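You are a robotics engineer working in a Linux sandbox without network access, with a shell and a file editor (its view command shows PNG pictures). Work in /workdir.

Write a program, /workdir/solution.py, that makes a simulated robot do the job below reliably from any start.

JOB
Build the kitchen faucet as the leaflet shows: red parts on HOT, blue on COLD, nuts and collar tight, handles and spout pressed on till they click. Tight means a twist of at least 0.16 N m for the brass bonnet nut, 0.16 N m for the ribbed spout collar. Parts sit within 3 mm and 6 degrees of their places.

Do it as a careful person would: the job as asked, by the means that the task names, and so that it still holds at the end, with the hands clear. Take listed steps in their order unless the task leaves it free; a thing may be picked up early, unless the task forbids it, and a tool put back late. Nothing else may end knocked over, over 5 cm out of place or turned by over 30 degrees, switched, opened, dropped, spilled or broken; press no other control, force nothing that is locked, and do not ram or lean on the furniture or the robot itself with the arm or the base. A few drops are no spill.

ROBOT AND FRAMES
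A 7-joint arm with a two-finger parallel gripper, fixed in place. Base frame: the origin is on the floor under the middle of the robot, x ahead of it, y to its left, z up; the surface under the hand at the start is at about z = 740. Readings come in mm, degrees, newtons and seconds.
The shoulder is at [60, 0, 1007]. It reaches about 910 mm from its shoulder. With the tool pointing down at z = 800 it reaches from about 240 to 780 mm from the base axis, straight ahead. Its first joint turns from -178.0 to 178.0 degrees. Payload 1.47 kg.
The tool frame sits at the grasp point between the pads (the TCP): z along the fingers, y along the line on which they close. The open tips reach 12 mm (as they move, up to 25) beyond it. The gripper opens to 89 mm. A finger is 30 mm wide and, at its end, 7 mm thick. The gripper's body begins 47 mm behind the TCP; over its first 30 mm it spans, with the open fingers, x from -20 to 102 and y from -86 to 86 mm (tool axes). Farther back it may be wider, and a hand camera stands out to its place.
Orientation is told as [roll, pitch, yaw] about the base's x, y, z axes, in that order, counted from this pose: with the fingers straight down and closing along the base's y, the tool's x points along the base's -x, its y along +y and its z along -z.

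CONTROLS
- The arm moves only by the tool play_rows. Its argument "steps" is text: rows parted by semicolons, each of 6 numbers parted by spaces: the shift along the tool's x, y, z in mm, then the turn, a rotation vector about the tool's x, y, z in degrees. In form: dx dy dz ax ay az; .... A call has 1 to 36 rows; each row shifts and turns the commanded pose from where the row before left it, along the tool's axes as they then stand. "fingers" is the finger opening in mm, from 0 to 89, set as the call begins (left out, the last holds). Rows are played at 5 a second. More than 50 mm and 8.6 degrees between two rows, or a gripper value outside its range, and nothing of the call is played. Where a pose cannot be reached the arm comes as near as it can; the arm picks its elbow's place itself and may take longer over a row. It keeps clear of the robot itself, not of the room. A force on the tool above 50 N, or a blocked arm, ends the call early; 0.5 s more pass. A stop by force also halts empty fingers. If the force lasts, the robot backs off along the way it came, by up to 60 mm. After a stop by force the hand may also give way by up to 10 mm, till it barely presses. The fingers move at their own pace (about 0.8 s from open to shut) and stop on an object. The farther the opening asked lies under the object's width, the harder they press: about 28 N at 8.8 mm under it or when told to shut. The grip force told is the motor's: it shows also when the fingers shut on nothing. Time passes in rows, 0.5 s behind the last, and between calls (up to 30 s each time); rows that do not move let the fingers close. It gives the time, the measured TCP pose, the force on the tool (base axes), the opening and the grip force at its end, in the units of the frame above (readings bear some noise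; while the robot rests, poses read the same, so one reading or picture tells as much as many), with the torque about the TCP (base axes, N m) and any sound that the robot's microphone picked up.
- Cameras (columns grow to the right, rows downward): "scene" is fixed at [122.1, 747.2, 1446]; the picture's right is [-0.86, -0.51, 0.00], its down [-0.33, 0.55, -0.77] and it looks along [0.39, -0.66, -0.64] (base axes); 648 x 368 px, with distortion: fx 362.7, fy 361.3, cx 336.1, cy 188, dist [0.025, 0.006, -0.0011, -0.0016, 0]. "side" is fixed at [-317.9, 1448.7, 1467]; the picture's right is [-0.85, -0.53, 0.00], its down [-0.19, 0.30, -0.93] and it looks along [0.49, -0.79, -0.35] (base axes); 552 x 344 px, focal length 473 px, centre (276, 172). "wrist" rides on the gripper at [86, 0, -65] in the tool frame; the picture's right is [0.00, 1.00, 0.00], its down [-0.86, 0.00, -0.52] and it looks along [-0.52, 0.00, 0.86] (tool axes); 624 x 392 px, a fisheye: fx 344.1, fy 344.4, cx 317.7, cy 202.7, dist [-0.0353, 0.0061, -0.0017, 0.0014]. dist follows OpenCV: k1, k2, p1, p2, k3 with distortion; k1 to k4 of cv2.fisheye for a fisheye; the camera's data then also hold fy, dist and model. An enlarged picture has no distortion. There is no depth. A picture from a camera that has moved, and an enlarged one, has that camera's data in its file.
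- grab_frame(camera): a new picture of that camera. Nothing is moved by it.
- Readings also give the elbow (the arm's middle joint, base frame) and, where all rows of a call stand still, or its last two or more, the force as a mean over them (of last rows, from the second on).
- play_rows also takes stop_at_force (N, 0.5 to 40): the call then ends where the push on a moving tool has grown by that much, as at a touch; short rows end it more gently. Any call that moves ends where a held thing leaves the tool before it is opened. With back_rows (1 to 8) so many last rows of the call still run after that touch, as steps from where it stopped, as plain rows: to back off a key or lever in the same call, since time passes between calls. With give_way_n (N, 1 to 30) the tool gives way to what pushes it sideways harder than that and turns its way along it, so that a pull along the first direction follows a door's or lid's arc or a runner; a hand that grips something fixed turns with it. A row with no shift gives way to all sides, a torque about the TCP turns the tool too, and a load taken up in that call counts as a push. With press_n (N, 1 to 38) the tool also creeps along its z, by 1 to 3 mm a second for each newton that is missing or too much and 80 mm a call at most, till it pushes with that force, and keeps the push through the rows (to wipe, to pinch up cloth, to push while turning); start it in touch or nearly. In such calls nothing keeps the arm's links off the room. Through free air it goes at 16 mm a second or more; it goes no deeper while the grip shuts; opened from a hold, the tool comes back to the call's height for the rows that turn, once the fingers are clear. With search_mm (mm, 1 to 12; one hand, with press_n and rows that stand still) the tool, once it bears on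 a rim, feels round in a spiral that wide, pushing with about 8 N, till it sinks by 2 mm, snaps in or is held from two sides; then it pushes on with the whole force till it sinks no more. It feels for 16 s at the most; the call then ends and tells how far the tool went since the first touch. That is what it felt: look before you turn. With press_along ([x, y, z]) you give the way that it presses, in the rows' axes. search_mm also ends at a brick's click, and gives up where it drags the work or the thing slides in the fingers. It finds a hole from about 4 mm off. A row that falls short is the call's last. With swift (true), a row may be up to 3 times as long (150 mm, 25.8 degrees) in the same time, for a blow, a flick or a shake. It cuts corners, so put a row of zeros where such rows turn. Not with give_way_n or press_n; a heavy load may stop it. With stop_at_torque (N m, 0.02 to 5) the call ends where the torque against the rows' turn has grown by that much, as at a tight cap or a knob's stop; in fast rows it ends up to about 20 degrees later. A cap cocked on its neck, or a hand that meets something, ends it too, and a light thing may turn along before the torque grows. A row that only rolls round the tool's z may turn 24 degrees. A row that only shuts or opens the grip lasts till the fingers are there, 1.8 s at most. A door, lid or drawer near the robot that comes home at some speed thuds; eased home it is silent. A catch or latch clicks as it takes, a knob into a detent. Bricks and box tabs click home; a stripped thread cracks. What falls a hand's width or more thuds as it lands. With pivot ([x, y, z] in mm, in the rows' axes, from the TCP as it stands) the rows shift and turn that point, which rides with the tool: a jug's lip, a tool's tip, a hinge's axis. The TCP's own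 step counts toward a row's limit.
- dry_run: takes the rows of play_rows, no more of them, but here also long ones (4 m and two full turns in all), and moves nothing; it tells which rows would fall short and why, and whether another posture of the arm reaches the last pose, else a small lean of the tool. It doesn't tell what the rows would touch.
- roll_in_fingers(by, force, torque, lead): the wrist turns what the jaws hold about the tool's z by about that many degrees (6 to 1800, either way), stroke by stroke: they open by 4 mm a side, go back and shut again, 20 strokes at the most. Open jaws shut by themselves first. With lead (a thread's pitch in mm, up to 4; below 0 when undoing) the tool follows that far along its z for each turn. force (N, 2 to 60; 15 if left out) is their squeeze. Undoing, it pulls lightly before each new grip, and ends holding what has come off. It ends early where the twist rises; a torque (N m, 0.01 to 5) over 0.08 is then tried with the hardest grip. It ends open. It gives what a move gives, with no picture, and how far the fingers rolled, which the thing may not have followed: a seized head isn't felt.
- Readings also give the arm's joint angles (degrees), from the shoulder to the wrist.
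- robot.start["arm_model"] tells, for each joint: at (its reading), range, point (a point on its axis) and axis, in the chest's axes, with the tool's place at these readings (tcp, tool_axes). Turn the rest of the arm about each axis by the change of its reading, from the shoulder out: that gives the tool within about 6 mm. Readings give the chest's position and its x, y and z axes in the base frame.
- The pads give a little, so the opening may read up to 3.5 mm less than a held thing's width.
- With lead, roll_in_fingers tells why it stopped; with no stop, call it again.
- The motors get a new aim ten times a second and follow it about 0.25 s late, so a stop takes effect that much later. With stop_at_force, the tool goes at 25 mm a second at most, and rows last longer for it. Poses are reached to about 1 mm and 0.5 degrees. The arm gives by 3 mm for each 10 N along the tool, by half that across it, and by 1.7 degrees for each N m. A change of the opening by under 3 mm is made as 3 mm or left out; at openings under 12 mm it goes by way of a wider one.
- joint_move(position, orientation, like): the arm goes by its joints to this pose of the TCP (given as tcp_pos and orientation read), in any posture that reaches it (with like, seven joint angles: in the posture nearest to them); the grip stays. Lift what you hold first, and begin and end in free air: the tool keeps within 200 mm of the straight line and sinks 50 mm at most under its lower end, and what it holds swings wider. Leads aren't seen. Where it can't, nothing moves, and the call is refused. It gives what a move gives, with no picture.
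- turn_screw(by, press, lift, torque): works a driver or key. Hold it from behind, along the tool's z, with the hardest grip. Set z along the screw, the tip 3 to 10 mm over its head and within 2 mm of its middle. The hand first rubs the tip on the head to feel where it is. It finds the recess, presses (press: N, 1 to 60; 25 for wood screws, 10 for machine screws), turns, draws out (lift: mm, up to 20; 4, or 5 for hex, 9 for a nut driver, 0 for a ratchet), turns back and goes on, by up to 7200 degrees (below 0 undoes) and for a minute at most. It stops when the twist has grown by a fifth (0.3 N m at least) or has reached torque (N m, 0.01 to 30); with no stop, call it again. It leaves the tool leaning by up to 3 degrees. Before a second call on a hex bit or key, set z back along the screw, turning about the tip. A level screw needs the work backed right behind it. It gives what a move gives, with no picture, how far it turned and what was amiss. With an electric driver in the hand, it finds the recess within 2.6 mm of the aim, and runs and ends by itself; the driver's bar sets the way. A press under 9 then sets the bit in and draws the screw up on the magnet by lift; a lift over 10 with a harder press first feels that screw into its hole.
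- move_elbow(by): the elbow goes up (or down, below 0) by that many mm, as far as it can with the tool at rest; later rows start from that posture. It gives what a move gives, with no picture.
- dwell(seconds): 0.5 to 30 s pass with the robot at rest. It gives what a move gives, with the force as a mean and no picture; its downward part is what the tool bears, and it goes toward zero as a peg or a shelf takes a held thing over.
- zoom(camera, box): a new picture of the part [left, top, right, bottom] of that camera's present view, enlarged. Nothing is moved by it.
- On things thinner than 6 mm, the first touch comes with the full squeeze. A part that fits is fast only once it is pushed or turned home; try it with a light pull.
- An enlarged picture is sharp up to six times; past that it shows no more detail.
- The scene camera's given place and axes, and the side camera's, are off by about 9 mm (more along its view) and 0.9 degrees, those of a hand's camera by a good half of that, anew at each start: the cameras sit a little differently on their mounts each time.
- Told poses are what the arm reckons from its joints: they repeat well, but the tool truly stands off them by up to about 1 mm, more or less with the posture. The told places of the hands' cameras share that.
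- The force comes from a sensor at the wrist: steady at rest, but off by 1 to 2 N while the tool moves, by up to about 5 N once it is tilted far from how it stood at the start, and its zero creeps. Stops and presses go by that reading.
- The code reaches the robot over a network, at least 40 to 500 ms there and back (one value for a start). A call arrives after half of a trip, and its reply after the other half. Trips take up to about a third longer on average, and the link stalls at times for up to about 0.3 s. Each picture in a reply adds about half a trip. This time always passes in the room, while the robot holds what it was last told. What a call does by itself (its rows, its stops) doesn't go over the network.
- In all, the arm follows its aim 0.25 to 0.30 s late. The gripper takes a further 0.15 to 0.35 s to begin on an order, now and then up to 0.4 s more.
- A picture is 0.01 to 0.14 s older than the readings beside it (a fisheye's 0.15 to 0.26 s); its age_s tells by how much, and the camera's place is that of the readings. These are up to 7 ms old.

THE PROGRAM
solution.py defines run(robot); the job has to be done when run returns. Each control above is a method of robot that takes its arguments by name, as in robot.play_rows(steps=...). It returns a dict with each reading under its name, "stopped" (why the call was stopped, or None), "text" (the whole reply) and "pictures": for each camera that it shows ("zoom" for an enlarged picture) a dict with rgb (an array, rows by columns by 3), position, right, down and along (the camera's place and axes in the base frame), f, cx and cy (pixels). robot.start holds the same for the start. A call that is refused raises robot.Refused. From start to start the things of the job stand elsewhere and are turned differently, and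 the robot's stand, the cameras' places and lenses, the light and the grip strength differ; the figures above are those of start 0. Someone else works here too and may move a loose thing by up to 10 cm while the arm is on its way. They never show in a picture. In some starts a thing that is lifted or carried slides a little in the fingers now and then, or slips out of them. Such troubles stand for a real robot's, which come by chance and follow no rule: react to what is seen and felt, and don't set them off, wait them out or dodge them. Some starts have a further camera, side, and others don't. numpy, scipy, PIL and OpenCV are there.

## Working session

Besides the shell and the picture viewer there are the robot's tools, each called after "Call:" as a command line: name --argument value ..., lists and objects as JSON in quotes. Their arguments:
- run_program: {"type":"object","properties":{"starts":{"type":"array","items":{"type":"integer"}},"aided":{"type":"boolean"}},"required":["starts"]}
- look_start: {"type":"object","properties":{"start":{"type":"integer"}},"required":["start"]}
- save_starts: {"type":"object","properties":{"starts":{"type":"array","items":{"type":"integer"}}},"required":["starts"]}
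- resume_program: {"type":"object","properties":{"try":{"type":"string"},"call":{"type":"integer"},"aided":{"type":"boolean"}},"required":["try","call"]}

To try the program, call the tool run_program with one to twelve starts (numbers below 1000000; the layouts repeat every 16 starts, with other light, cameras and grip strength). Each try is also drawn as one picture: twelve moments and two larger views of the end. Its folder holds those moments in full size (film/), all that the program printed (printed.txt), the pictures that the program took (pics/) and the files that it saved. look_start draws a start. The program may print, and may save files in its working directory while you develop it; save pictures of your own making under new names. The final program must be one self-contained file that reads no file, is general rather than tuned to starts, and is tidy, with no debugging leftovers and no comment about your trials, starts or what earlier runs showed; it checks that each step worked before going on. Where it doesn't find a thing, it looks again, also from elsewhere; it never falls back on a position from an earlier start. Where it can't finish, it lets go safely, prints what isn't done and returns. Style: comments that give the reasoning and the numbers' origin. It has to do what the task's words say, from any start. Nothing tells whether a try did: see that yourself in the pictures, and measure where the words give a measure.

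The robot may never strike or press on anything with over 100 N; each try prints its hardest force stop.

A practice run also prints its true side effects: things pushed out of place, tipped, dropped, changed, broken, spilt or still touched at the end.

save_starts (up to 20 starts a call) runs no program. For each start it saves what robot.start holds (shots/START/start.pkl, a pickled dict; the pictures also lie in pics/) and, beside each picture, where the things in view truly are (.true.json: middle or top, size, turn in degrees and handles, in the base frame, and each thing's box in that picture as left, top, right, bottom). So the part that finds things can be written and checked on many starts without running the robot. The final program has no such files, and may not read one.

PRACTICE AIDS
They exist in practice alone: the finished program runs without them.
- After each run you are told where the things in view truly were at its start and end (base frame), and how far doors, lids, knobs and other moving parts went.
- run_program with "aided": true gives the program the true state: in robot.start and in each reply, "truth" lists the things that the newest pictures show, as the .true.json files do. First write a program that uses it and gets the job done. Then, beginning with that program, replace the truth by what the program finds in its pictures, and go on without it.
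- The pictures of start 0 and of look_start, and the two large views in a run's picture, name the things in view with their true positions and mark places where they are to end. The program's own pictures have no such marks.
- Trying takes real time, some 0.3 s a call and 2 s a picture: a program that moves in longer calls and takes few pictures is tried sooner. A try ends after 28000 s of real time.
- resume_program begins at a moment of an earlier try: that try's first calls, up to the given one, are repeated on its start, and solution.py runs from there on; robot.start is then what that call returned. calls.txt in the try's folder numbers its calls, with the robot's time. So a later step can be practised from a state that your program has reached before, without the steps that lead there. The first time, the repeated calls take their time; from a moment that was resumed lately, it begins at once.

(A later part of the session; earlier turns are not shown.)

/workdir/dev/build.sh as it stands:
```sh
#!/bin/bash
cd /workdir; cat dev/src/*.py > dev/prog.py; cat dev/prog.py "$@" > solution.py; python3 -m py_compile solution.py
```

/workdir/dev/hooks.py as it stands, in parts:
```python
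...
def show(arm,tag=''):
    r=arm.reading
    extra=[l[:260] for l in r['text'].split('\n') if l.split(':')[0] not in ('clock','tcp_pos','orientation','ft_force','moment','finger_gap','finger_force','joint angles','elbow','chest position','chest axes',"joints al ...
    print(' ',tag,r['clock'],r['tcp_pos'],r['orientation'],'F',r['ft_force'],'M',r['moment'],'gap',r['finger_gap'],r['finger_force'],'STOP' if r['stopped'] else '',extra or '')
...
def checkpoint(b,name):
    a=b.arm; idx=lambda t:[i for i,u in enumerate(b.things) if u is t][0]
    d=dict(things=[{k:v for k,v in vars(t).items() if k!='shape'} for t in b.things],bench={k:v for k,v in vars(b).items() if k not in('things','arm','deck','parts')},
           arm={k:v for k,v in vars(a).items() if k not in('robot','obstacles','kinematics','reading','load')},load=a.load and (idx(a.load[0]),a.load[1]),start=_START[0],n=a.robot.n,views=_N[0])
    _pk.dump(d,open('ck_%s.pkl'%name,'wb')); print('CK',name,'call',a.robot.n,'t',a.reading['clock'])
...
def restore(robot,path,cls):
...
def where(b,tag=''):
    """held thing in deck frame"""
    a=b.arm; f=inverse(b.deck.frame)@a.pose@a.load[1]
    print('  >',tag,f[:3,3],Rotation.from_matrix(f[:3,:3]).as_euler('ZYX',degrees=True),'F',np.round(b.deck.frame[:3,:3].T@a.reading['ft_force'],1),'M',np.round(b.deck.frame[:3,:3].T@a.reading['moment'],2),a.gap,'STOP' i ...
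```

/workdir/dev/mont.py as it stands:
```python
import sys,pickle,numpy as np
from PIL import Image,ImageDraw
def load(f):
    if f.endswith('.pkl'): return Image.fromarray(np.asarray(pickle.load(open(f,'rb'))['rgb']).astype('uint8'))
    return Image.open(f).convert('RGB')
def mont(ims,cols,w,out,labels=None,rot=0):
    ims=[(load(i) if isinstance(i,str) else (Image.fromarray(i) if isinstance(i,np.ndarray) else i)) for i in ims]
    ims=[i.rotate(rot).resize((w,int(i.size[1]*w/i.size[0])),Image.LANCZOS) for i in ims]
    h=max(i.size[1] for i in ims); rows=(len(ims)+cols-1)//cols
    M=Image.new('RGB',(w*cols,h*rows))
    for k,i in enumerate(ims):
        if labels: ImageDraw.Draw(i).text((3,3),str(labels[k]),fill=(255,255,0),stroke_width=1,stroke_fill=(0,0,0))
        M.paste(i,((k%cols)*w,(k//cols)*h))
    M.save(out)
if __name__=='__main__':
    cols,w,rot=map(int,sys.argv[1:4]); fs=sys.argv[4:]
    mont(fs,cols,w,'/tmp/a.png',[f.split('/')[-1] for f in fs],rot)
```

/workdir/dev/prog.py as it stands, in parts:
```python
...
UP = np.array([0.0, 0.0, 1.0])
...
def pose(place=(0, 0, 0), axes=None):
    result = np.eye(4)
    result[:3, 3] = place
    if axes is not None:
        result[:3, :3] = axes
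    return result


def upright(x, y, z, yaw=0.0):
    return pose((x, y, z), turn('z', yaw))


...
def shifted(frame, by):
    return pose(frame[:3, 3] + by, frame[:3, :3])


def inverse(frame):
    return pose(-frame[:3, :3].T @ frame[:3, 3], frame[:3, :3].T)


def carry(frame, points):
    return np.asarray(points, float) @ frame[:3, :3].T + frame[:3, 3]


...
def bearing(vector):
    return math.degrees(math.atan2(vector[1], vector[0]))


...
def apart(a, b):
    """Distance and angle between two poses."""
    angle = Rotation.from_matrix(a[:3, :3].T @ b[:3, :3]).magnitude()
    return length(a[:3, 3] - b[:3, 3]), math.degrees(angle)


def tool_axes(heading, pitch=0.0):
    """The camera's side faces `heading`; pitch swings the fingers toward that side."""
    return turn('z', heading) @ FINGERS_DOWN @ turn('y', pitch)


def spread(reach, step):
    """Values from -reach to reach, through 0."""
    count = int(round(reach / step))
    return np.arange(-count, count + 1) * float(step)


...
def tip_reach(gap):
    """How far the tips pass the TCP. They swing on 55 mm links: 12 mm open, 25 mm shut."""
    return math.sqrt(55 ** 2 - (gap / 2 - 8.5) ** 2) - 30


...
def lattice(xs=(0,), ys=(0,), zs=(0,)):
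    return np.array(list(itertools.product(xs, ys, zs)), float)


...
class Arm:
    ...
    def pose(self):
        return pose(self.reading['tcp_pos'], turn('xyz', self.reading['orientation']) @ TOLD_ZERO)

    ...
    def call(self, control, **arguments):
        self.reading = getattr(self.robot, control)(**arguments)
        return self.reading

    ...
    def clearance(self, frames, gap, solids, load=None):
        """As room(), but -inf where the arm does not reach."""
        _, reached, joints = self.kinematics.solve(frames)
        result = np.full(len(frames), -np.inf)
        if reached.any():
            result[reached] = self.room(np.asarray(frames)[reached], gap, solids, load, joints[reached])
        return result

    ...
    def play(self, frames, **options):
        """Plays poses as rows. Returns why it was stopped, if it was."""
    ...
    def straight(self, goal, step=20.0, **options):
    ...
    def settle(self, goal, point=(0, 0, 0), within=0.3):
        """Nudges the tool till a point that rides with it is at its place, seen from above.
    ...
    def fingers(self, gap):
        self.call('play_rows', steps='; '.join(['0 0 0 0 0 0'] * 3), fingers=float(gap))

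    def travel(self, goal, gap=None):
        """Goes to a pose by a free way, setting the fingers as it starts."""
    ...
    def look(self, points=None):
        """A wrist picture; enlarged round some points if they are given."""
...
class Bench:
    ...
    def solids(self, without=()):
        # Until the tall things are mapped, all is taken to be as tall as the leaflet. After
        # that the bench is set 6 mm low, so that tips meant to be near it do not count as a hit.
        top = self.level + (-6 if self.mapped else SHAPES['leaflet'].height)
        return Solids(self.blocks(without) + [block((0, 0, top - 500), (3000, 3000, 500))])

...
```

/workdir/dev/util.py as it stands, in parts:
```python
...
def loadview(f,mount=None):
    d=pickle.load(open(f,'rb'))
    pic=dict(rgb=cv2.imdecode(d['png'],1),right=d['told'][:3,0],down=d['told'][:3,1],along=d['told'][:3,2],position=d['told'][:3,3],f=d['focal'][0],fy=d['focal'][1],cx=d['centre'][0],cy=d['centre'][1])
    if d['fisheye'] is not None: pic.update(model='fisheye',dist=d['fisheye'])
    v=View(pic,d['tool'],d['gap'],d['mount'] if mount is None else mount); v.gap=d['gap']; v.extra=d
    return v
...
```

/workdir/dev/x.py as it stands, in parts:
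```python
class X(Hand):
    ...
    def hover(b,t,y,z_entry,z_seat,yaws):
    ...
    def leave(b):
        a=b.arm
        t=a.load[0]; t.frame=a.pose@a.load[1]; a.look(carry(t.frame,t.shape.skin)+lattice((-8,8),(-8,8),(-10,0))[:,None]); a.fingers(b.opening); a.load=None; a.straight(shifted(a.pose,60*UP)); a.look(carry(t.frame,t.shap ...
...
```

Call:
resume_program --try "runs/016_start1" --call 108 --aided true

```text
start 1: the program ran to its end; ended at 222 s after 44 calls; force stops 0; side effects: none; picture: runs/020_start1/film.png
truly, at the start (base frame, mm): chrome deck plate middle [307.0, 155.0, 746.0], turned -95.0 degrees; red valve cartridge middle [563.0, 53.0, 771.0], turned -147.0 degrees; chrome bell cover middle [347.0, 407.0, 758.0], turned -123.0 degrees; blue valve cartridge middle [353.0, -57.0, 771.0], turned -41.0 degrees; chrome bell cover middle [579.0, 471.0, 758.0], turned -77.0 degrees; brass bonnet nut middle [273.0, 456.0, 747.0], turned 19.0 degrees; brass bonnet nut middle [584.0, 334.0, 747.0], turned 41.0 degrees; red cross handle middle [357.0, -187.0, 756.0], turned -145.0 degrees; blue cross handle middle [452.0, -189.0, 756.0], turned 180.0 degrees; ribbed spout collar middle [511.0, 405.0, 755.0], turned -100.0 degrees; gooseneck spout middle [510.0, -172.0, 847.0], turned 0.0 degrees; steel panel cover middle [385.0, 617.0, 764.0], turned -90.0 degrees; green ground bar middle [520.0, 590.0, 755.0], turned -90.0 degrees
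truly, at the end (base frame, mm): chrome deck plate middle [480.0, 110.0, 826.0], turned -90.0 degrees; red valve cartridge middle [481.0, 212.0, 859.0], turned -116.0 degrees; chrome bell cover middle [347.0, 407.0, 758.0], turned -123.0 degrees; blue valve cartridge middle [484.0, 9.0, 874.0], turned -38.0 degrees; chrome bell cover middle [579.0, 471.0, 758.0], turned -77.0 degrees; brass bonnet nut middle [273.0, 456.0, 747.0], turned 19.0 degrees; brass bonnet nut middle [584.0, 334.0, 747.0], turned 41.0 degrees; red cross handle middle [357.0, -187.0, 756.0], turned -145.0 degrees; blue cross handle middle [452.0, -189.0, 756.0], turned 180.0 degrees; ribbed spout collar middle [511.0, 405.0, 755.0], turned -100.0 degrees; gooseneck spout middle [510.0, -172.0, 847.0], turned 0.0 degrees; faucet leaflet middle [737.0, 53.0, 873.0], turned -83.0 degrees
  gw 167.4 [482.7, 212.9, 880.3] [0.1, -9.5, -150.1] F [-0.1, -0.3, 0.9] M [0.05, 0.01, -0.01] gap 15.7 28.1 STOP 
  >  [  1.47 101.31   2.99] [29.73 -0.4  -0.2 ] F [-0.1 -0.3  0.9] M [ 0.05  0.01 -0.01] 15.7 STOP []
  >  [  1.47 101.31   2.99] [29.73 -0.4  -0.2 ] F [-0.1 -0.2  0.6] M [ 0.08  0.08 -0.05] 15.7  []
    close blue cartridge 3.15 [-1.83 -1.62  0.  ] (np.float64(2.4415660150444656), 2.9752576549214725e-19)
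    close blue cartridge 3.1 [0.34 0.17 0.  ] (np.float64(0.3776694619028894), 1.1607468660193423e-19)
    in hand blue cartridge 3.07 [-0.29 -1.03  0.47] [-0.15 -0.05  0.34]
  > hover [   0.77 -101.46   37.9 ] [-0.  0. -0.] F [ 0.3  0.4 -0.4] M [-0.06  0.04  0.  ] 15.9  []
    in hand blue cartridge 2.61 [-0.4  -0.93  0.26] [-0.13 -0.01  0.11]
CK hover29 call 145 t 210.8
  press 25 215.9 [485.9, 8.4, 894.6] [0.3, 1.1, -179.9] F [-2.1, 0.1, 25.7] M [-0.09, 0.06, 0.03] gap 15.9 27.6  ['mean force: [-0.94, -0.47, 19.26]']
  >  [   5.62 -103.04   19.6 ] [-0.1 -0.9 -0.2] F [-2.1  0.1 25.7] M [-0.09  0.06  0.03] 15.9  []
CK c2 call 152 t 222.1
```

```bash
cd /workdir; cat >> dev/x.py <<'E'
    def push(b,goal,force,floor,log=True,step=2.5):
        """goal: tool pose on the line"""
        a=b.arm; start=a.pose[:3,3].copy(); asked=np.zeros(3); still=0
        for k in range(60):
            now=a.pose; f=np.array(a.reading['ft_force'])-b.tare
            if log: print('    ',np.round(carry(inverse(b.deck.frame),now[:3,3])-b.ref,1),np.round(b.deck.frame[:3,:3].T@f,1),a.reading['moment'],round(apart(now,goal)[1],1),[l for l in a.reading['text'].split('\n') if 'sound' in l or 'heard' in l] or '')
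            if f[2]>force-1 or now[2,3]<floor: break
            d=0.9*(goal-now)[:3,3]+0.3*f*(np.hypot(f[0],f[1])>0.7)
            d[2]=-np.clip((force-f[2])/2,0.7,step)
            asked+=d; a.play([shifted(now,d)])
        b.lead=asked-(a.pose[:3,3]-start)
    def ease(b):
        a=b.arm; a.straight(shifted(a.pose,-b.lead),step=5); print('   eased',b.lead,a.reading['ft_force'])
    def down(b,force,z_floor,**k):
        a=b.arm; goal=a.pose; b.tare=np.array(a.reading['ft_force'])
        foot=carry(inverse(b.deck.frame),(goal@a.load[1])[:3,3])
        b.ref=carry(inverse(b.deck.frame),goal[:3,3])-(0,0,foot[2])
        a.straight(shifted(goal,(z_floor-foot[2])*UP),step=5,stop_at_force=3)
        b.push(goal,force,goal[2,3]+z_floor-foot[2],**k)
E
cat > dev/t3.py <<'E'
def run(robot):
    b=restore(robot,'/workdir/runs/020_start1/ck_hover29.pkl',X); a=b.arm
    b.down(28,0); b.ease(); b.leave(); checkpoint(b,'c2')
    b.hover(b.parts[3],101.6,70,24,range(0,360,60)); b.down(6,15); checkpoint(b,'nuton')
    for k in range(3):
        a.call('play_rows',steps='; '.join(['0 0 0 0 0 20']*3),press_n=5,stop_at_torque=0.25); show(a); where(b)
    a.look(carry(b.deck.frame,lattice((-25,25),(77,126),(10,70))))
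E
dev/build.sh dev/hooks.py dev/x.py dev/t3.py
```

```text
(no output)
```

Call:
resume_program --try "runs/020_start1" --call 145 --aided true

```text
start 1: the program ran to its end; ended at 284 s after 63 calls; force stops 0; side effects: faucet nut1 is still touched; picture: runs/021_start1/film.png
truly, at the start (base frame, mm): chrome deck plate middle [307.0, 155.0, 746.0], turned -95.0 degrees; red valve cartridge middle [563.0, 53.0, 771.0], turned -147.0 degrees; chrome bell cover middle [347.0, 407.0, 758.0], turned -123.0 degrees; blue valve cartridge middle [353.0, -57.0, 771.0], turned -41.0 degrees; chrome bell cover middle [579.0, 471.0, 758.0], turned -77.0 degrees; brass bonnet nut middle [273.0, 456.0, 747.0], turned 19.0 degrees; brass bonnet nut middle [584.0, 334.0, 747.0], turned 41.0 degrees; red cross handle middle [357.0, -187.0, 756.0], turned -145.0 degrees; blue cross handle middle [452.0, -189.0, 756.0], turned 180.0 degrees; ribbed spout collar middle [511.0, 405.0, 755.0], turned -100.0 degrees; gooseneck spout middle [510.0, -172.0, 847.0], turned 0.0 degrees; steel panel cover middle [385.0, 617.0, 764.0], turned -90.0 degrees; green ground bar middle [520.0, 590.0, 755.0], turned -90.0 degrees
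truly, at the end (base frame, mm): chrome deck plate middle [480.0, 110.0, 826.0], turned -90.0 degrees; red valve cartridge middle [481.0, 212.0, 859.0], turned -116.0 degrees; chrome bell cover middle [347.0, 407.0, 758.0], turned -123.0 degrees; blue valve cartridge middle [481.0, 9.0, 859.0], turned -36.0 degrees; chrome bell cover middle [579.0, 471.0, 758.0], turned -77.0 degrees; brass bonnet nut middle [273.0, 456.0, 747.0], turned 19.0 degrees; brass bonnet nut middle [481.0, 213.0, 861.0], turned -120.0 degrees; red cross handle middle [357.0, -187.0, 756.0], turned -145.0 degrees; blue cross handle middle [452.0, -189.0, 756.0], turned 180.0 degrees; ribbed spout collar middle [511.0, 405.0, 755.0], turned -100.0 degrees; gooseneck spout middle [510.0, -172.0, 847.0], turned 0.0 degrees; faucet leaflet middle [737.0, 53.0, 873.0], turned -83.0 degrees; green ground bar middle [520.0, 590.0, 755.0], turned -90.0 degrees; steel panel cover middle [385.0, 617.0, 764.0], turned -90.0 degrees; cable grommet middle [570.0, 630.0, 754.0], turned -90.0 degrees
7 26. ] [-0.9 -1.  12.8] [-0.09, 0.14, -0.02] 0.5 
     [ 0.4 -0.7 25.8] [-1.5 -3.  17.6] [-0.16, 0.17, -0.02] 0.7 
     [ 0.2 -0.6 23.7] [ 1.3 -2.  16.7] [-0.11, 0.04, 0.02] 1.0 
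     [ 0.3 -0.6 21.9] [ 0.2 -2.  17.9] [-0.12, 0.11, 0.01] 1.0 
     [ 0.3 -0.9 19.3] [ 0.1 -1.9 17.8] [-0.12, 0.11, 0.01] 1.0 
     [ 0.3 -1.  16.7] [ 0.1 -2.  18.1] [-0.14, 0.1, 0.01] 1.0 
     [ 0.3 -1.2 13.9] [ 0.3 -2.  17.9] [-0.12, 0.11, 0.01] 0.9 
     [ 0.2 -1.2 12.6] [ 0.4 -3.6 19.2] [-0.19, 0.06, 0.0] 1.1 
     [-0.3 -0.9  9.2] [ 0.1 -4.  18.6] [-0.17, 0.06, 0.02] 1.1 
     [-0.1 -1.3  7.6] [-2.1 -3.5 20.5] [-0.19, 0.13, 0.01] 0.9 
     [-0.2 -1.3  6.2] [-0.8 -4.  22.3] [-0.18, 0.12, -0.01] 1.1 
     [-0.2 -1.3  4.8] [-1.7 -4.  24.3] [-0.2, 0.13, 0.02] 1.1 
     [-0.2 -1.3  4.7] [-3.2 -4.1 26.8] [-0.21, 0.16, -0.01] 1.1 
     [-0.3 -1.3  4.6] [-1.8 -3.  27.9] [-0.16, 0.14, -0.01] 1.3 
   eased [ -5.46   0.39 -19.45] [4.1, -1.0, -4.9]
CK c2 call 172 t 237.1
    close nut 2.12 [-0.58 -1.92  0.  ] (np.float64(2.007916063267868), 0.1659330024514496)
    close nut 2.13 [0.3  0.04 0.  ] (np.float64(0.30754211510293067), 0.010257306105088319)
    in hand nut 1.39 [-1.32 -0.51  0.96] [ 0.21 -0.76 -0.06]
  > hover [  0.4  101.21  73.8 ] [-0.04  0.4  -0.1 ] F [ 0.6  0.3 -0.4] M [-0.04  0.08 -0.01] 33.9  []
    in hand nut 1.44 [-1.26 -0.99  0.78] [ 0.18 -0.59 -0.16]
CK hover35 call 198 t 272.6
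     [-0.   0.1 38.9] [0.4 0.  0. ] [-0.05, 0.1, 0.01] 0.1 
     [ 0.1  0.  36.4] [ 0.6 -0.3 -0.1] [-0.02, 0.1, 0.0] 0.0 
     [-0.1  0.1 33.6] [ 0.4 -0.2 -0.1] [-0.02, 0.08, 0.0] 0.0 
     [ 0.1  0.3 33.6] [-0.7 -0.5  3.5] [-0.09, 0.11, -0.01] 0.1 
     [ 0.3  0.3 33.6] [-0.9  0.3  5.3] [-0.09, 0.13, -0.01] 0.2 
CK nuton call 203 t 279.0
   280.3 [481.8, 211.4, 880.7] [0.2, 0.0, 119.8] F [1.6, -1.2, 4.8] M [-0.08, 0.14, 0.02] gap 33.9 27.5  
  >  [ 1.17 99.97 33.7 ] [-60.04  -0.     0.2 ] F [ 1.6 -1.2  4.8] M [-0.08  0.14  0.02] 33.9  []
   281.6 [481.2, 211.9, 880.8] [-0.2, 0.1, 59.8] F [0.8, -0.2, 5.4] M [-0.05, 0.16, 0.01] gap 33.9 27.9  
  >  [  0.45 100.43  33.8 ] [-120.04   -0.1     0.6 ] F [ 0.8 -0.2  5.4] M [-0.05  0.16  0.01] 33.9  []
   282.7 [480.9, 211.8, 880.7] [-0.1, 0.2, 29.8] F [1.2, -0.8, 3.5] M [-0.07, 0.12, 0.01] gap 33.9 27.9  ['out of reach, approached as far as the arm can: row 2 (row 2: joint 7 at its end (1 is at the shoulder); short by 0.0 mm and 10.0 degrees)']
  >  [ -0.05 100.43  33.7 ] [-150.04   -0.2     0.5 ] F [ 1.2 -0.8  3.5] M [-0.07  0.12  0.01] 33.9  []
```

```bash
cd /workdir; cat >> dev/x.py <<'E'
    def strokes(b,n,press=5,torque=0.25,sweep=120,width=34):
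        a=b.arm
        for k in range(n):
            a.call('play_rows',steps='; '.join(['0 0 0 0 0 20']*(sweep//20)),press_n=press,stop_at_torque=torque); show(a); 
            if a.reading['stopped']: return
            a.fingers(width+12); a.call('play_rows',steps='; '.join(['0 0 0 0 0 -20']*(sweep//20))); a.fingers(width-12)
E
cat > dev/t3.py <<'E'
def run(robot):
    b=restore(robot,'/workdir/runs/021_start1/ck_nuton.pkl',X); a=b.arm
    b.strokes(12)
    a.look(carry(b.deck.frame,lattice((-25,25),(77,126),(10,70))))
E
dev/build.sh dev/hooks.py dev/x.py dev/t3.py
```

```text
(no output)
```

Call:
resume_program --try "runs/021_start1" --call 203 --aided true

```text
start 1: the program ran to its end; ended at 354 s after 39 calls; force stops 0; side effects: faucet nut1 is still touched; picture: runs/022_start1/film.png
truly, at the start (base frame, mm): chrome deck plate middle [307.0, 155.0, 746.0], turned -95.0 degrees; red valve cartridge middle [563.0, 53.0, 771.0], turned -147.0 degrees; chrome bell cover middle [347.0, 407.0, 758.0], turned -123.0 degrees; blue valve cartridge middle [353.0, -57.0, 771.0], turned -41.0 degrees; chrome bell cover middle [579.0, 471.0, 758.0], turned -77.0 degrees; brass bonnet nut middle [273.0, 456.0, 747.0], turned 19.0 degrees; brass bonnet nut middle [584.0, 334.0, 747.0], turned 41.0 degrees; red cross handle middle [357.0, -187.0, 756.0], turned -145.0 degrees; blue cross handle middle [452.0, -189.0, 756.0], turned 180.0 degrees; ribbed spout collar middle [511.0, 405.0, 755.0], turned -100.0 degrees; gooseneck spout middle [510.0, -172.0, 847.0], turned 0.0 degrees; steel panel cover middle [385.0, 617.0, 764.0], turned -90.0 degrees; green ground bar middle [520.0, 590.0, 755.0], turned -90.0 degrees
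truly, at the end (base frame, mm): chrome deck plate middle [480.0, 109.0, 826.0], turned -90.0 degrees; red valve cartridge middle [480.0, 212.0, 859.0], turned -116.0 degrees; chrome bell cover middle [347.0, 407.0, 758.0], turned -123.0 degrees; blue valve cartridge middle [481.0, 9.0, 859.0], turned -36.0 degrees; chrome bell cover middle [579.0, 471.0, 758.0], turned -77.0 degrees; brass bonnet nut middle [273.0, 456.0, 747.0], turned 19.0 degrees; brass bonnet nut middle [480.0, 211.0, 853.0], turned -85.0 degrees; red cross handle middle [357.0, -187.0, 756.0], turned -145.0 degrees; blue cross handle middle [452.0, -189.0, 756.0], turned 180.0 degrees; ribbed spout collar middle [511.0, 405.0, 755.0], turned -100.0 degrees; gooseneck spout middle [510.0, -172.0, 847.0], turned 0.0 degrees; faucet leaflet middle [737.0, 53.0, 873.0], turned -83.0 degrees; green ground bar middle [520.0, 590.0, 755.0], turned -90.0 degrees; steel panel cover middle [385.0, 617.0, 764.0], turned -90.0 degrees; cable grommet middle [570.0, 630.0, 754.0], turned -90.0 degrees
   280.9 [481.2, 211.7, 880.5] [-0.1, 0.2, 59.8] F [0.4, -0.6, 5.1] M [-0.08, 0.19, 0.0] gap 33.9 28.1  
   288.9 [480.1, 210.6, 877.7] [0.3, 0.3, 60.2] F [-0.9, -2.7, 3.6] M [-0.05, 0.15, 0.04] gap 33.9 27.6  
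   296.9 [480.1, 210.5, 875.2] [0.3, 0.4, 60.2] F [-1.7, -3.4, 4.1] M [0.2, 0.34, 0.03] gap 33.9 27.1  
   304.7 [480.2, 210.9, 872.5] [0.3, 0.2, 60.1] F [-2.7, -3.3, 5.0] M [0.0, 0.39, 0.03] gap 33.9 28.1  
   312.4 [480.4, 211.1, 869.8] [0.4, 0.3, 59.9] F [-1.6, -3.4, 3.8] M [0.2, 0.3, 0.02] gap 33.9 27.7  
   320.5 [480.1, 211.1, 866.8] [0.2, 0.3, 59.9] F [-3.0, -3.2, 5.9] M [-0.07, 0.16, 0.03] gap 33.9 28.2  
   328.3 [480.1, 210.7, 863.8] [0.3, 0.3, 60.2] F [-1.6, -3.5, 4.0] M [0.15, 0.25, 0.01] gap 33.6 27.9  
   336.2 [480.2, 210.9, 861.0] [0.3, 0.3, 59.7] F [-1.8, -4.3, 4.1] M [0.24, 0.28, 0.03] gap 33.6 27.8  
   344.0 [480.0, 210.7, 858.8] [0.2, 0.2, 60.2] F [-2.6, -4.1, 4.4] M [0.2, -0.03, 0.03] gap 33.6 28.1  
   352.5 [480.0, 210.9, 857.0] [0.2, 0.2, 64.7] F [1.5, -0.1, 0.2] M [-0.07, 0.13, -0.25] gap 33.6 27.8 STOP ['stopped in row 6: the torque grew by the amount asked; the commanded pose is now the measured one']
```

```bash
cd /workdir; cat >> dev/x.py <<'E'
    def screw(b,t,y,width,tip_z,torque=0.25,n=16,sweep=120):
        a=b.arm; D=b.deck.frame; axis=carry(D,(0,y,tip_z+tip_reach(width))); az=bearing(axis-a.kinematics.shoulder)
        hs=spread(160,10); sol=b.solids([t])
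        room=a.clearance([pose(axis,tool_axes(az+h)) for h in hs],width+14,sol); print(np.round(room))
        k=sweep//10; best=max(range(len(hs)-k),key=lambda i:min(room[i:i+k+1].min(),10)-0.01*abs(hs[i]+sweep/2))
        h0=az+hs[best+k]; print('from',hs[best+k])
        a.travel(pose(axis+60*UP,tool_axes(h0)),width+14)
        a.call('dwell',seconds=.5); tare=np.array(a.reading['ft_force']); m0=a.reading['moment'][2]
        a.straight(pose(axis,tool_axes(h0)),stop_at_force=5)
        for k in range(n):
            a.settle(pose(axis,tool_axes(h0)),within=.5)
            a.fingers(width-12); f0=np.array(a.reading['ft_force'])-tare; p0=a.pose[:3,3].copy()
            a.call('play_rows',steps='; '.join(['0 0 0 0 0 20']*(sweep//20)),press_n=4,stop_at_torque=torque); f1=np.array(a.reading['ft_force'])-tare; p1=a.pose[:3,3].copy()
            print('  ',k,axis,p0-axis,f0,p1-axis,f1,round(a.reading['moment'][2]-m0,2),a.gap,[l for l in a.reading['text'].split('\n') if 'sound' in l or 'heard' in l] or '')
            if a.reading['stopped']: show(a); return
            axis[:2]+=0.08*(f0+f1)[:2]+0.3*(p0+p1-2*axis)[:2]
            a.fingers(width+12); a.play([pose(axis,tool_axes(h0-sweep+20*(i+1))) for i in range(sweep//20)]) if 0 else a.straight(pose(axis,tool_axes(h0)))
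    def off(b,t,width,y,z):
        a=b.arm; a.fingers(width+12); a.straight(shifted(a.pose,60*UP)); t.frame=b.deck.frame@upright(0,y,z); a.look(carry(b.deck.frame,lattice((-25,25),(y-25,y+25),(10,70))))
E
cat > dev/t3.py <<'E'
def run(robot):
    b=restore(robot,'/workdir/runs/021_start1/ck_nuton.pkl',X); a=b.arm
    b.leave(); b.screw(b.parts[3],101.6,34,28); checkpoint(b,'tight1'); b.off(b.parts[3],34,101.6,25.5)
    b.hover(b.parts[4],-101.6,70,24,range(0,360,60)); b.down(6,15,log=False); where(b); b.ease(); b.leave(); b.screw(b.parts[4],-101.6,34,28); b.off(b.parts[4],34,-101.6,25.5); checkpoint(b,'n2')
    b.hover(b.parts[5],0,35.5,24,range(0,360,30)); b.down(6,10); where(b); b.ease(); b.leave(); checkpoint(b,'collaron'); b.screw(b.parts[5],0,38,36); checkpoint(b,'tight3');  b.off(b.parts[5],38,0,25.5); checkpoint(b,'n3')
E
dev/build.sh dev/hooks.py dev/x.py dev/t3.py
```

```text
(no output)
```

Call:
resume_program --try "runs/021_start1" --call 203 --aided true

```text
start 1: the program ran to its end; ended at 797 s after 292 calls; force stops 0; side effects: none; picture: runs/023_start1/film.png
truly, at the start (base frame, mm): chrome deck plate middle [307.0, 155.0, 746.0], turned -95.0 degrees; red valve cartridge middle [563.0, 53.0, 771.0], turned -147.0 degrees; chrome bell cover middle [347.0, 407.0, 758.0], turned -123.0 degrees; blue valve cartridge middle [353.0, -57.0, 771.0], turned -41.0 degrees; chrome bell cover middle [579.0, 471.0, 758.0], turned -77.0 degrees; brass bonnet nut middle [273.0, 456.0, 747.0], turned 19.0 degrees; brass bonnet nut middle [584.0, 334.0, 747.0], turned 41.0 degrees; red cross handle middle [357.0, -187.0, 756.0], turned -145.0 degrees; blue cross handle middle [452.0, -189.0, 756.0], turned 180.0 degrees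; ribbed spout collar middle [511.0, 405.0, 755.0], turned -100.0 degrees; gooseneck spout middle [510.0, -172.0, 847.0], turned 0.0 degrees; steel panel cover middle [385.0, 617.0, 764.0], turned -90.0 degrees; green ground bar middle [520.0, 590.0, 755.0], turned -90.0 degrees
truly, at the end (base frame, mm): chrome deck plate middle [480.0, 110.0, 826.0], turned -90.0 degrees; red valve cartridge middle [480.0, 212.0, 859.0], turned -116.0 degrees; chrome bell cover middle [347.0, 407.0, 758.0], turned -123.0 degrees; blue valve cartridge middle [480.0, 9.0, 859.0], turned -36.0 degrees; chrome bell cover middle [579.0, 471.0, 758.0], turned -77.0 degrees; brass bonnet nut middle [480.0, 8.0, 852.0], turned -67.0 degrees; brass bonnet nut middle [480.0, 211.0, 852.0], turned 31.0 degrees; red cross handle middle [357.0, -187.0, 756.0], turned -145.0 degrees; blue cross handle middle [452.0, -189.0, 756.0], turned 180.0 degrees; ribbed spout collar middle [480.0, 110.0, 848.0], turned -130.0 degrees; gooseneck spout middle [510.0, -172.0, 847.0], turned 0.0 degrees; faucet leaflet middle [737.0, 53.0, 873.0], turned -83.0 degrees
] [ 0.26 -0.66 -0.17] [ 2.1 -1.6  0. ] [-0.44 -0.36 -1.47] [ 0.2 -1.6  0. ] 0.2 35.7 
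   609.3 [479.1, 7.6, 872.0] [0.0, 0.1, -162.4] F [1.0, -1.4, -0.6] M [-0.01, 0.14, 0.2] gap 35.7 27.4 STOP ['stopped in row 4: the torque grew by the amount asked; the commanded pose is now the measured one']
CK n2 call 386 t 613.7
    close collar 1.52 [ 0.14 -1.83  0.  ] (np.float64(1.837359417406351), 2.9752576549214725e-19)
    in hand collar 1.17 [-0.72 -0.23  0.44] [0.24 0.03 0.  ]
  > hover [-0.1  -0.64 39.8 ] [-30.1    0.14   0.14] F [ 1.2 -0.2 -0.7] M [0.02 0.17 0.  ] 37.7  []
    in hand collar 1.29 [-1.33 -0.65  0.38] [ 0.3  -0.09  0.01]
CK hover47 call 411 t 649.8
     [ 0.9 -0.4 16.8] [ 0.3 -0.3  0.6] [0.0, 0.19, 0.0] 0.5 
     [ 0.9 -0.4 16.8] [-0.1 -2.8  4.3] [-0.01, 0.24, 0.03] 0.5 
     [ 0.8 -0.4 16.8] [ 2.  -1.5  4.8] [-0.03, 0.27, 0.02] 0.5 
     [ 0.8 -0.4 16.8] [ 1.2 -1.7  6.7] [-0.04, 0.29, 0.04] 0.5 
  >  [ 0.57 -1.28 16.8 ] [-29.7    0.     0.14] F [ 2.5 -1.8  5.7] M [-0.04  0.29  0.04] 37.7  []
   eased [-1.67 -0.21 -4.05] [3.1, -2.4, -0.8]
CK collaron call 422 t 661.5
[13. 13. 13. 13. 13. 13. 13. 13. 13. 13. 13. 13. 13. 13. 13. 13. 13. 13. 13. 13. 13. 13. 13. 13. 13. 13. 13. 13. 13. 13. 13. 13. 13.]
from 60.0
   0 [480.66 111.16 881.12] [ 0.14  0.04 -0.32] [-0.2 -0.1  0.4] [ 0.74 -3.26 -0.82] [-1.5 -7.2  6.1] 0.04 37.1 
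   1 [480.79 109.61 881.12] [-0.69 -0.91  0.18] [-2.8  0.5  1.2] [-0.99 -0.01 -0.62] [-5.1 -0.5  4.8] 0.04 37.7 
   2 [479.65 109.33 881.12] [ 0.15 -1.03  0.38] [ 2.3 -0.6  0.4] [-0.25  0.77 -0.22] [-2.8  1.4  4.9] 0.03 37.1 
   3 [479.58 109.32 881.12] [ 0.12 -0.22 -0.52] [ 2.3 -0.2  0.4] [ 0.12  0.48 -1.02] [0.1 1.6 4.1] 0.04 37.1 
   4 [479.84 109.51 881.12] [ 0.16 -0.51  0.68] [ 1.7 -0.3  0.7] [0.06 0.09 0.18] [-0.7 -0.6  5. ] 0.03 38.0 
   5 [479.99 109.31 881.12] [ 0.01 -0.11  0.58] [-1.3  0.7  1.2] [-0.09  0.09  0.08] [-2.1  0.2  4.6] 0.03 36.8 
   6 [479.69 109.38 881.12] [ 0.11 -0.68  0.88] [2.3 0.  0.6] [-0.09  0.42  0.28] [-1.2  0.5  4.8] 0.04 37.1 
   7 [479.79 109.34 881.12] [ 0.11 -0.34  0.68] [1.2 0.  1. ] [0.21 0.26 0.18] [-1.6 -0.3  4.8] 0.03 38.0 
   8 [479.85 109.29 881.12] [0.25 0.51 0.68] [-1.8  0.7  0.9] [ 1.25 -0.79  0.18] [0.1 0.2 0.5] -0.06 36.5 
   792.3 [481.1, 108.5, 881.3] [0.2, 0.1, 138.3] F [1.5, 0.1, -0.3] M [-0.07, 0.21, -0.06] gap 36.5 26.6 STOP ['stopped in row 6: the torque grew by the amount asked; the commanded pose is now the measured one']
CK tight3 call 491 t 792.3
CK n3 call 495 t 796.5
```

```bash
cd /workdir; cut -c1-200 runs/023_start1/printed.txt | head -34; cd dev; python3 - <<'E'
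from util import *
d='/workdir/runs/023_start1/'
fs=sorted(glob.glob(d+'view*.pkl')); print([f[-7:-4] for f in fs])
fs=[d+'view%03d.pkl'%n for n in (37,38,42,43,44,46,47,48,49,50)]
mont([loadview(f).rgb for f in fs],5,300,'/tmp/a.png',[f[-7:-4] for f in fs],180)
E
```

```text
[10. 10. 10. 10. 10. 10. 10. 10. 10. 10. 10. 10. 10. 10. 10. 10. 10. 10. 10. 10. 10. 10. 10. 10. 10. 10. 10. 10. 10. 10. 10. 10. 10.]
from 60.0
   0 [480.68 212.76 873.47] [-0.38  0.94 -0.17] [-2.1  0.3  0.7] [ 1.82 -3.36 -0.37] [-1.6 -5.   4.7] 0.04 38.9 
   1 [480.81 211.66 873.47] [-0.61  0.24 -0.67] [-1.5  0.1  0.4] [ 0.39 -1.36 -0.97] [-2.8 -4.1  4.8] 0.05 38.9 
   2 [480.4  211.   873.47] [-0.1  -0.4  -0.77] [-0.3 -0.1 -0.1] [-0.6   0.2  -1.17] [-2.7 -0.5  2.6] 0.04 38.9 
   3 [479.95 210.89 873.47] [ 0.25 -0.09 -0.37] [1.1 0.3 0.2] [ 0.15  0.01 -0.87] [ 1.  -1.5  3.4] 0.04 38.9 
   4 [480.24 210.77 873.47] [-0.24  0.53  0.33] [-0.1  0.2  0.1] [ 0.26  0.13 -0.07] [-2.1 -1.3  3.9] 0.04 38.9 
   5 [480.07 210.88 873.47] [-0.07  0.12 -0.77] [-0.6  0.2  0.1] [-0.07  0.32 -1.27] [-2.8 -1.1  3.9] 0.03 38.9 
   6 [479.76 210.94 873.47] [ 0.34 -0.24 -0.67] [ 1.1  0.  -0.1] [ 0.04  0.26 -1.17] [-1.4 -1.   3.4] 0.03 38.9 
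   7 [479.85 210.87 873.47] [ 0.35 -0.17  0.33] [ 0.8 -0.5 -0.3] [ 0.15  0.13 -0.17] [-1.2 -1.4  3.3] 0.03 38.9 
   8 [479.97 210.7  873.47] [0.13 0.6  0.13] [2.1 0.3 0.1] [-0.47  0.5  -0.77] [-1.4 -0.5  4. ] 0.05 38.0 
   9 [479.92 211.02 873.47] [ 0.28 -0.22 -0.27] [-0.7  0.   0. ] [ 0.48 -0.02 -1.27] [ 0.6 -0.1 -0.3] 0.24 34.8 
   431.8 [480.4, 211.0, 872.2] [-0.1, 0.3, -121.4] F [1.5, 0.1, -0.5] M [-0.03, 0.07, 0.23] gap 34.8 27.6 STOP ['stopped in row 3: the torque grew by the amount asked; the commanded pose is now the me
CK tight1 call 288 t 431.8
    close nut 1.59 [-0.62 -1.2   0.  ] (np.float64(1.3490433078448212), 1.2323634524519418)
    in hand nut 1.35 [-1.41  0.17  1.  ] [ 0.1  -0.57 -0.08]
  > hover [  -0.05 -101.71   73.7 ] [-0.15  0.3  -0.  ] F [ 0.6  0.2 -0.8] M [-0.03  0.07  0.  ] 33.9  []
    in hand nut 0.33 [ 0.16  0.1  -0.02] [-0.99  0.27 -0.21]
CK hover41 call 312 t 467.3
  >  [   1.09 -102.05   37.  ] [-0.15 -0.   -0.1 ] F [ 2.3 -1.1  5.6] M [-0.04  0.14  0.01] 33.9  []
   eased [-0.55  0.15 -4.15] [3.9, -0.8, -1.3]
[10. 10. 10. 10. 10. 10. 10. 10. 10. 10. 10. 10. 10. 10. 10. 10. 10. 10. 10. 10. 10. 10. 10. 10. 10. 10. 10. 10. 10. 10. 10. 10. 10.]
from 60.0
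   0 [480.65   9.56 873.47] [ 0.05 -0.06  0.33] [ 0.1 -0.2  0.1] [ 0.15 -3.36 -0.57] [-2.  -7.7  3.8] 0.05 33.9 
   1 [480.56   7.9  873.47] [-0.36  0.5   0.63] [-2.4  0.5  0.4] [-0.36 -0.8  -0.07] [-3.6 -1.8  4.2] 0.04 33.9 
   2 [479.86   7.71 873.47] [-0.16 -0.11  0.13] [-0.3  0.   0. ] [-0.16  0.29 -0.47] [-2.6 -0.6  3.9] 0.02 33.9 
   3 [479.53   7.71 873.47] [ 0.57  0.29 -0.27] [ 0.  -0.3  0. ] [ 0.57 -0.21 -0.77] [-1.5 -0.2  3.9] 0.04 33.9 
   4 [479.75   7.7  873.47] [ 0.05  0.   -0.27] [ 0.5 -0.5  0.3] [-0.05  0.2  -0.77] [-1.7 -0.6  4.3] 0.01 33.9 
   5 [479.66   7.67 873.47] [0.24 0.03 0.03] [-0.2 -0.4  0.2] [ 0.24  0.83 -0.57] [-2.6 -0.8  4.5] 0.05 33.9 
   6 [479.58   7.83 873.47] [ 0.32  0.07 -0.17] [ 0.  -0.1  0. ] [ 0.42  0.27 -0.67] [-2.3 -0.5  4.1] 0.02 33.9 
   7 [479.62   7.88 873.47] [0.28 0.02 0.53] [ 2.2 -1.5  0.3] [ 0.38 -0.08  0.03] [ 1.7 -1.5  3.3] 0.03 33.9 
   8 [480.13   7.62 873.47] [-0.23  0.28  0.63] [-1.8  0.9  0.5] [-0.13  0.48  0.13] [-4.2  0.5  5.9] 0.02 33.9 
   9 [479.54   7.96 873.47] [ 0.26 -0.66 -0.17] [ 2.1 -1.6  0. ] [-0.44 -0.36 -1.47] [ 0.2 -1.6  0. ] 0.2 35.7 
   609.3 [479.1, 7.6, 872.0] [0.0, 0.1, -162.4] F [1.0, -1.4, -0.6] M [-0.01, 0.14, 0.2] gap 35.7 27.4 STOP ['stopped in row 4: the torque grew by the amount asked; the commanded pose is now the measu
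['036', '037', '038', '039', '040', '041', '042', '043', '044', '045', '046', '047', '048', '049', '050']
```

View /tmp/a.png

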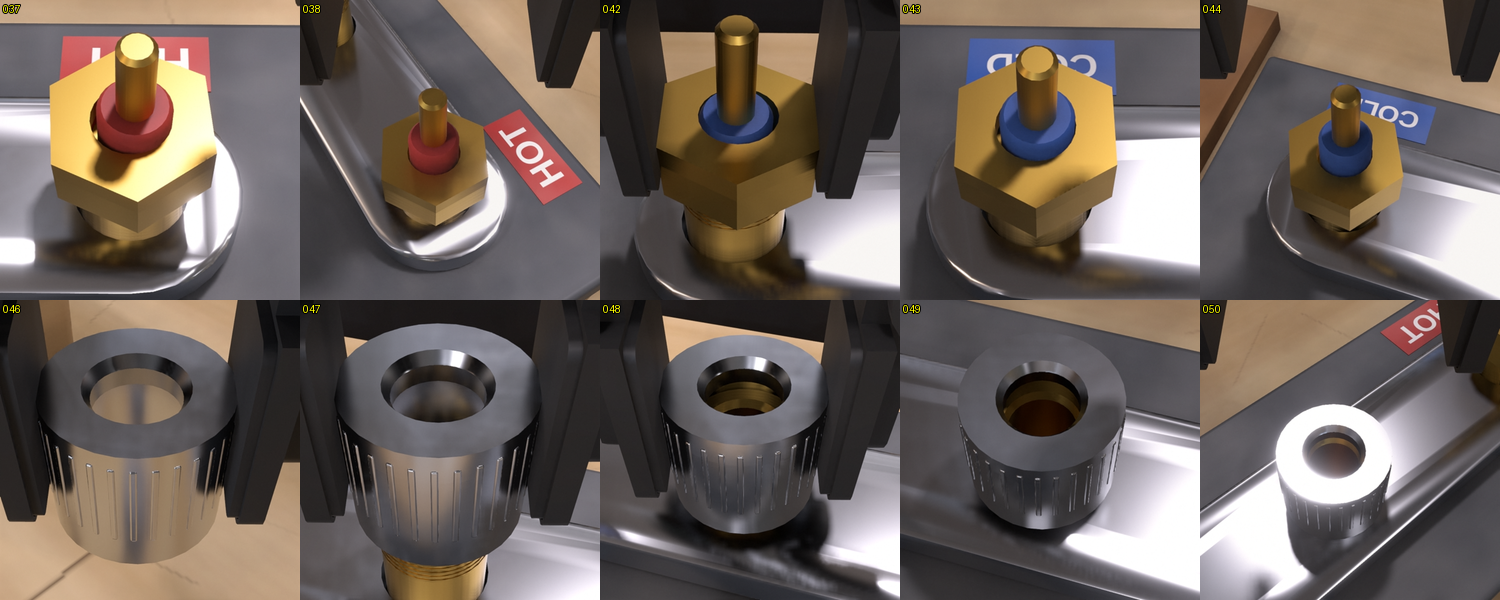

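```bash
cd /workdir; cat > dev/t3.py <<'E'
def run(robot):
    b=restore(robot,'/workdir/runs/023_start1/ck_n3.pkl',X); a=b.arm
    b.deck.frame=shifted(b.deck.frame,(-0.9,-1.85,0)); P=b.parts; D=b.deck.frame
    P[5].frame=D@upright(0,0,12.5)
    for t,y in ((P[1],101.6),(P[2],-101.6)): t.frame=D@upright(0,y,8)
    for t,y in ((P[6],101.6),(P[7],-101.6)):
        b.hover(t,y,70,12,range(0,360,30)); b.down(8,5); where(b); b.ease(); b.leave()
    checkpoint(b,'bells')
    b.hover(P[8],101.6,70,50,range(0,360,90)); b.down(35,40); where(b); b.ease(); b.leave(); checkpoint(b,'h1')
    b.hover(P[10],0,43,5,[180]); b.down(35,-5); where(b); b.ease(); b.leave(); checkpoint(b,'sp')
E
dev/build.sh dev/hooks.py dev/x.py dev/t3.py
```

```text
(no output)
```

Call:
resume_program --try "runs/023_start1" --call 495 --aided true

```text
start 1: the program crashed; ended at 806 s after 5 calls; force stops 2, the hardest at 50 N; side effects: none; picture: runs/024_start1/film.png
truly, at the start (base frame, mm): chrome deck plate middle [307.0, 155.0, 746.0], turned -95.0 degrees; red valve cartridge middle [563.0, 53.0, 771.0], turned -147.0 degrees; chrome bell cover middle [347.0, 407.0, 758.0], turned -123.0 degrees; blue valve cartridge middle [353.0, -57.0, 771.0], turned -41.0 degrees; chrome bell cover middle [579.0, 471.0, 758.0], turned -77.0 degrees; brass bonnet nut middle [273.0, 456.0, 747.0], turned 19.0 degrees; brass bonnet nut middle [584.0, 334.0, 747.0], turned 41.0 degrees; red cross handle middle [357.0, -187.0, 756.0], turned -145.0 degrees; blue cross handle middle [452.0, -189.0, 756.0], turned 180.0 degrees; ribbed spout collar middle [511.0, 405.0, 755.0], turned -100.0 degrees; gooseneck spout middle [510.0, -172.0, 847.0], turned 0.0 degrees; steel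 panel cover middle [385.0, 617.0, 764.0], turned -90.0 degrees; green ground bar middle [520.0, 590.0, 755.0], turned -90.0 degrees
truly, at the end (base frame, mm): chrome deck plate middle [481.0, 109.0, 826.0], turned -90.0 degrees; red valve cartridge middle [480.0, 212.0, 859.0], turned -116.0 degrees; chrome bell cover middle [359.0, 402.0, 758.0], turned -123.0 degrees; blue valve cartridge middle [480.0, 9.0, 859.0], turned -36.0 degrees; chrome bell cover middle [579.0, 471.0, 758.0], turned -77.0 degrees; brass bonnet nut middle [480.0, 8.0, 852.0], turned -46.0 degrees; brass bonnet nut middle [480.0, 211.0, 852.0], turned 31.0 degrees; red cross handle middle [357.0, -187.0, 756.0], turned -145.0 degrees; blue cross handle middle [452.0, -189.0, 756.0], turned 180.0 degrees; ribbed spout collar middle [511.0, 405.0, 755.0], turned -100.0 degrees; gooseneck spout middle [510.0, -172.0, 847.0], turned 0.0 degrees; steel panel cover middle [385.0, 617.0, 764.0], turned -90.0 degrees; green ground bar middle [520.0, 590.0, 755.0], turned -90.0 degrees; cable grommet middle [570.0, 630.0, 754.0], turned -90.0 degrees; white neutral bar middle [520.0, 695.0, 755.0], turned -90.0 degrees; cable grommet middle [570.0, 705.0, 754.0], turned -90.0 degrees
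    close bell 0.37 [ 5.26 -5.31  0.  ] (np.float64(7.470985053331411), 2.9752576549214725e-19)
Traceback (most recent call last):
  File "solution.py", line 1447, in run
    b.hover(t,y,70,12,range(0,360,30)); b.down(8,5); where(b); b.ease(); b.leave()
    ~~~~~~~^^^^^^^^^^^^^^^^^^^^^^^^^^^
  File "solution.py", line 1385, in hover
    b.take(t,seats)
    ~~~~~~^^^^^^^^^
  File "solution.py", line 1287, in take
    self.seek(thing)
    ^^^^^^^^^
AttributeError: 'X' object has no attribute 'seek'
```

```bash
cd /workdir; head -c 600 runs/024_start1/calls.txt; echo; wc -l runs/02[34]_start1/calls.txt; diff <(cut -c1-60 runs/023_start1/calls.txt) <(cut -c1-60 runs/024_start1/calls.txt) | head -20; sed -n '200,210p' runs/023_start1/calls.txt | cut -c1-200
```

```text
1 1.8 s play_rows
2 5.3 s joint_move
3 8.2 s play_rows
4 9.2 s move_elbow
5 10.4 s dwell
6 10.6 s grab_frame
7 14.4 s play_rows
8 15.6 s dwell
9 15.8 s zoom
10 18.2 s play_rows
11 19.4 s dwell
12 19.6 s zoom
13 23.3 s play_rows
14 24.9 s move_elbow
15 26.1 s dwell
16 26.2 s zoom
17 29.6 s play_rows
18 30.8 s dwell
19 31.0 s zoom
20 35.0 s play_rows
21 36.2 s move_elbow
22 37.4 s dwell
23 37.6 s zoom
24 40.2 s play_rows
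25 41.6 s move_elbow
26 45.4 s play_rows
27 46.9 s move_elbow
28 48.8 s play_rows
29 50.0 s dwell
30 50.1 s zoom
31 53.4 s play_rows
32 54.6 s dwell
33 54.8 s zoom
34 60.9 s pla
  495 runs/023_start1/calls.txt
  500 runs/024_start1/calls.txt
  995 total
313,316c313,316
< 313 470.3 s play_rows
< 314 471.2 s play_rows
< 315 472.1 s play_rows
< 316 473.0 s play_rows
---
> 313 470.2 s play_rows
> 314 471.1 s play_rows
> 315 472.0 s play_rows
> 316 472.9 s play_rows
319c319
< 319 476.2 s play_rows
---
> 319 476.1 s play_rows
321,323c321,323
< 321 478.6 s dwell
< 322 478.8 s zoom
< 323 481.3 s play_rows
---
> 321 478.5 s dwell
200 276.3 s play_rows
201 277.2 s play_rows
202 278.1 s play_rows
203 279.0 s play_rows
204 280.2 s dwell
205 280.4 s zoom
206 282.9 s play_rows
207 284.1 s play_rows
208 285.3 s dwell
209 285.5 s zoom
210 288.6 s play_rows
```

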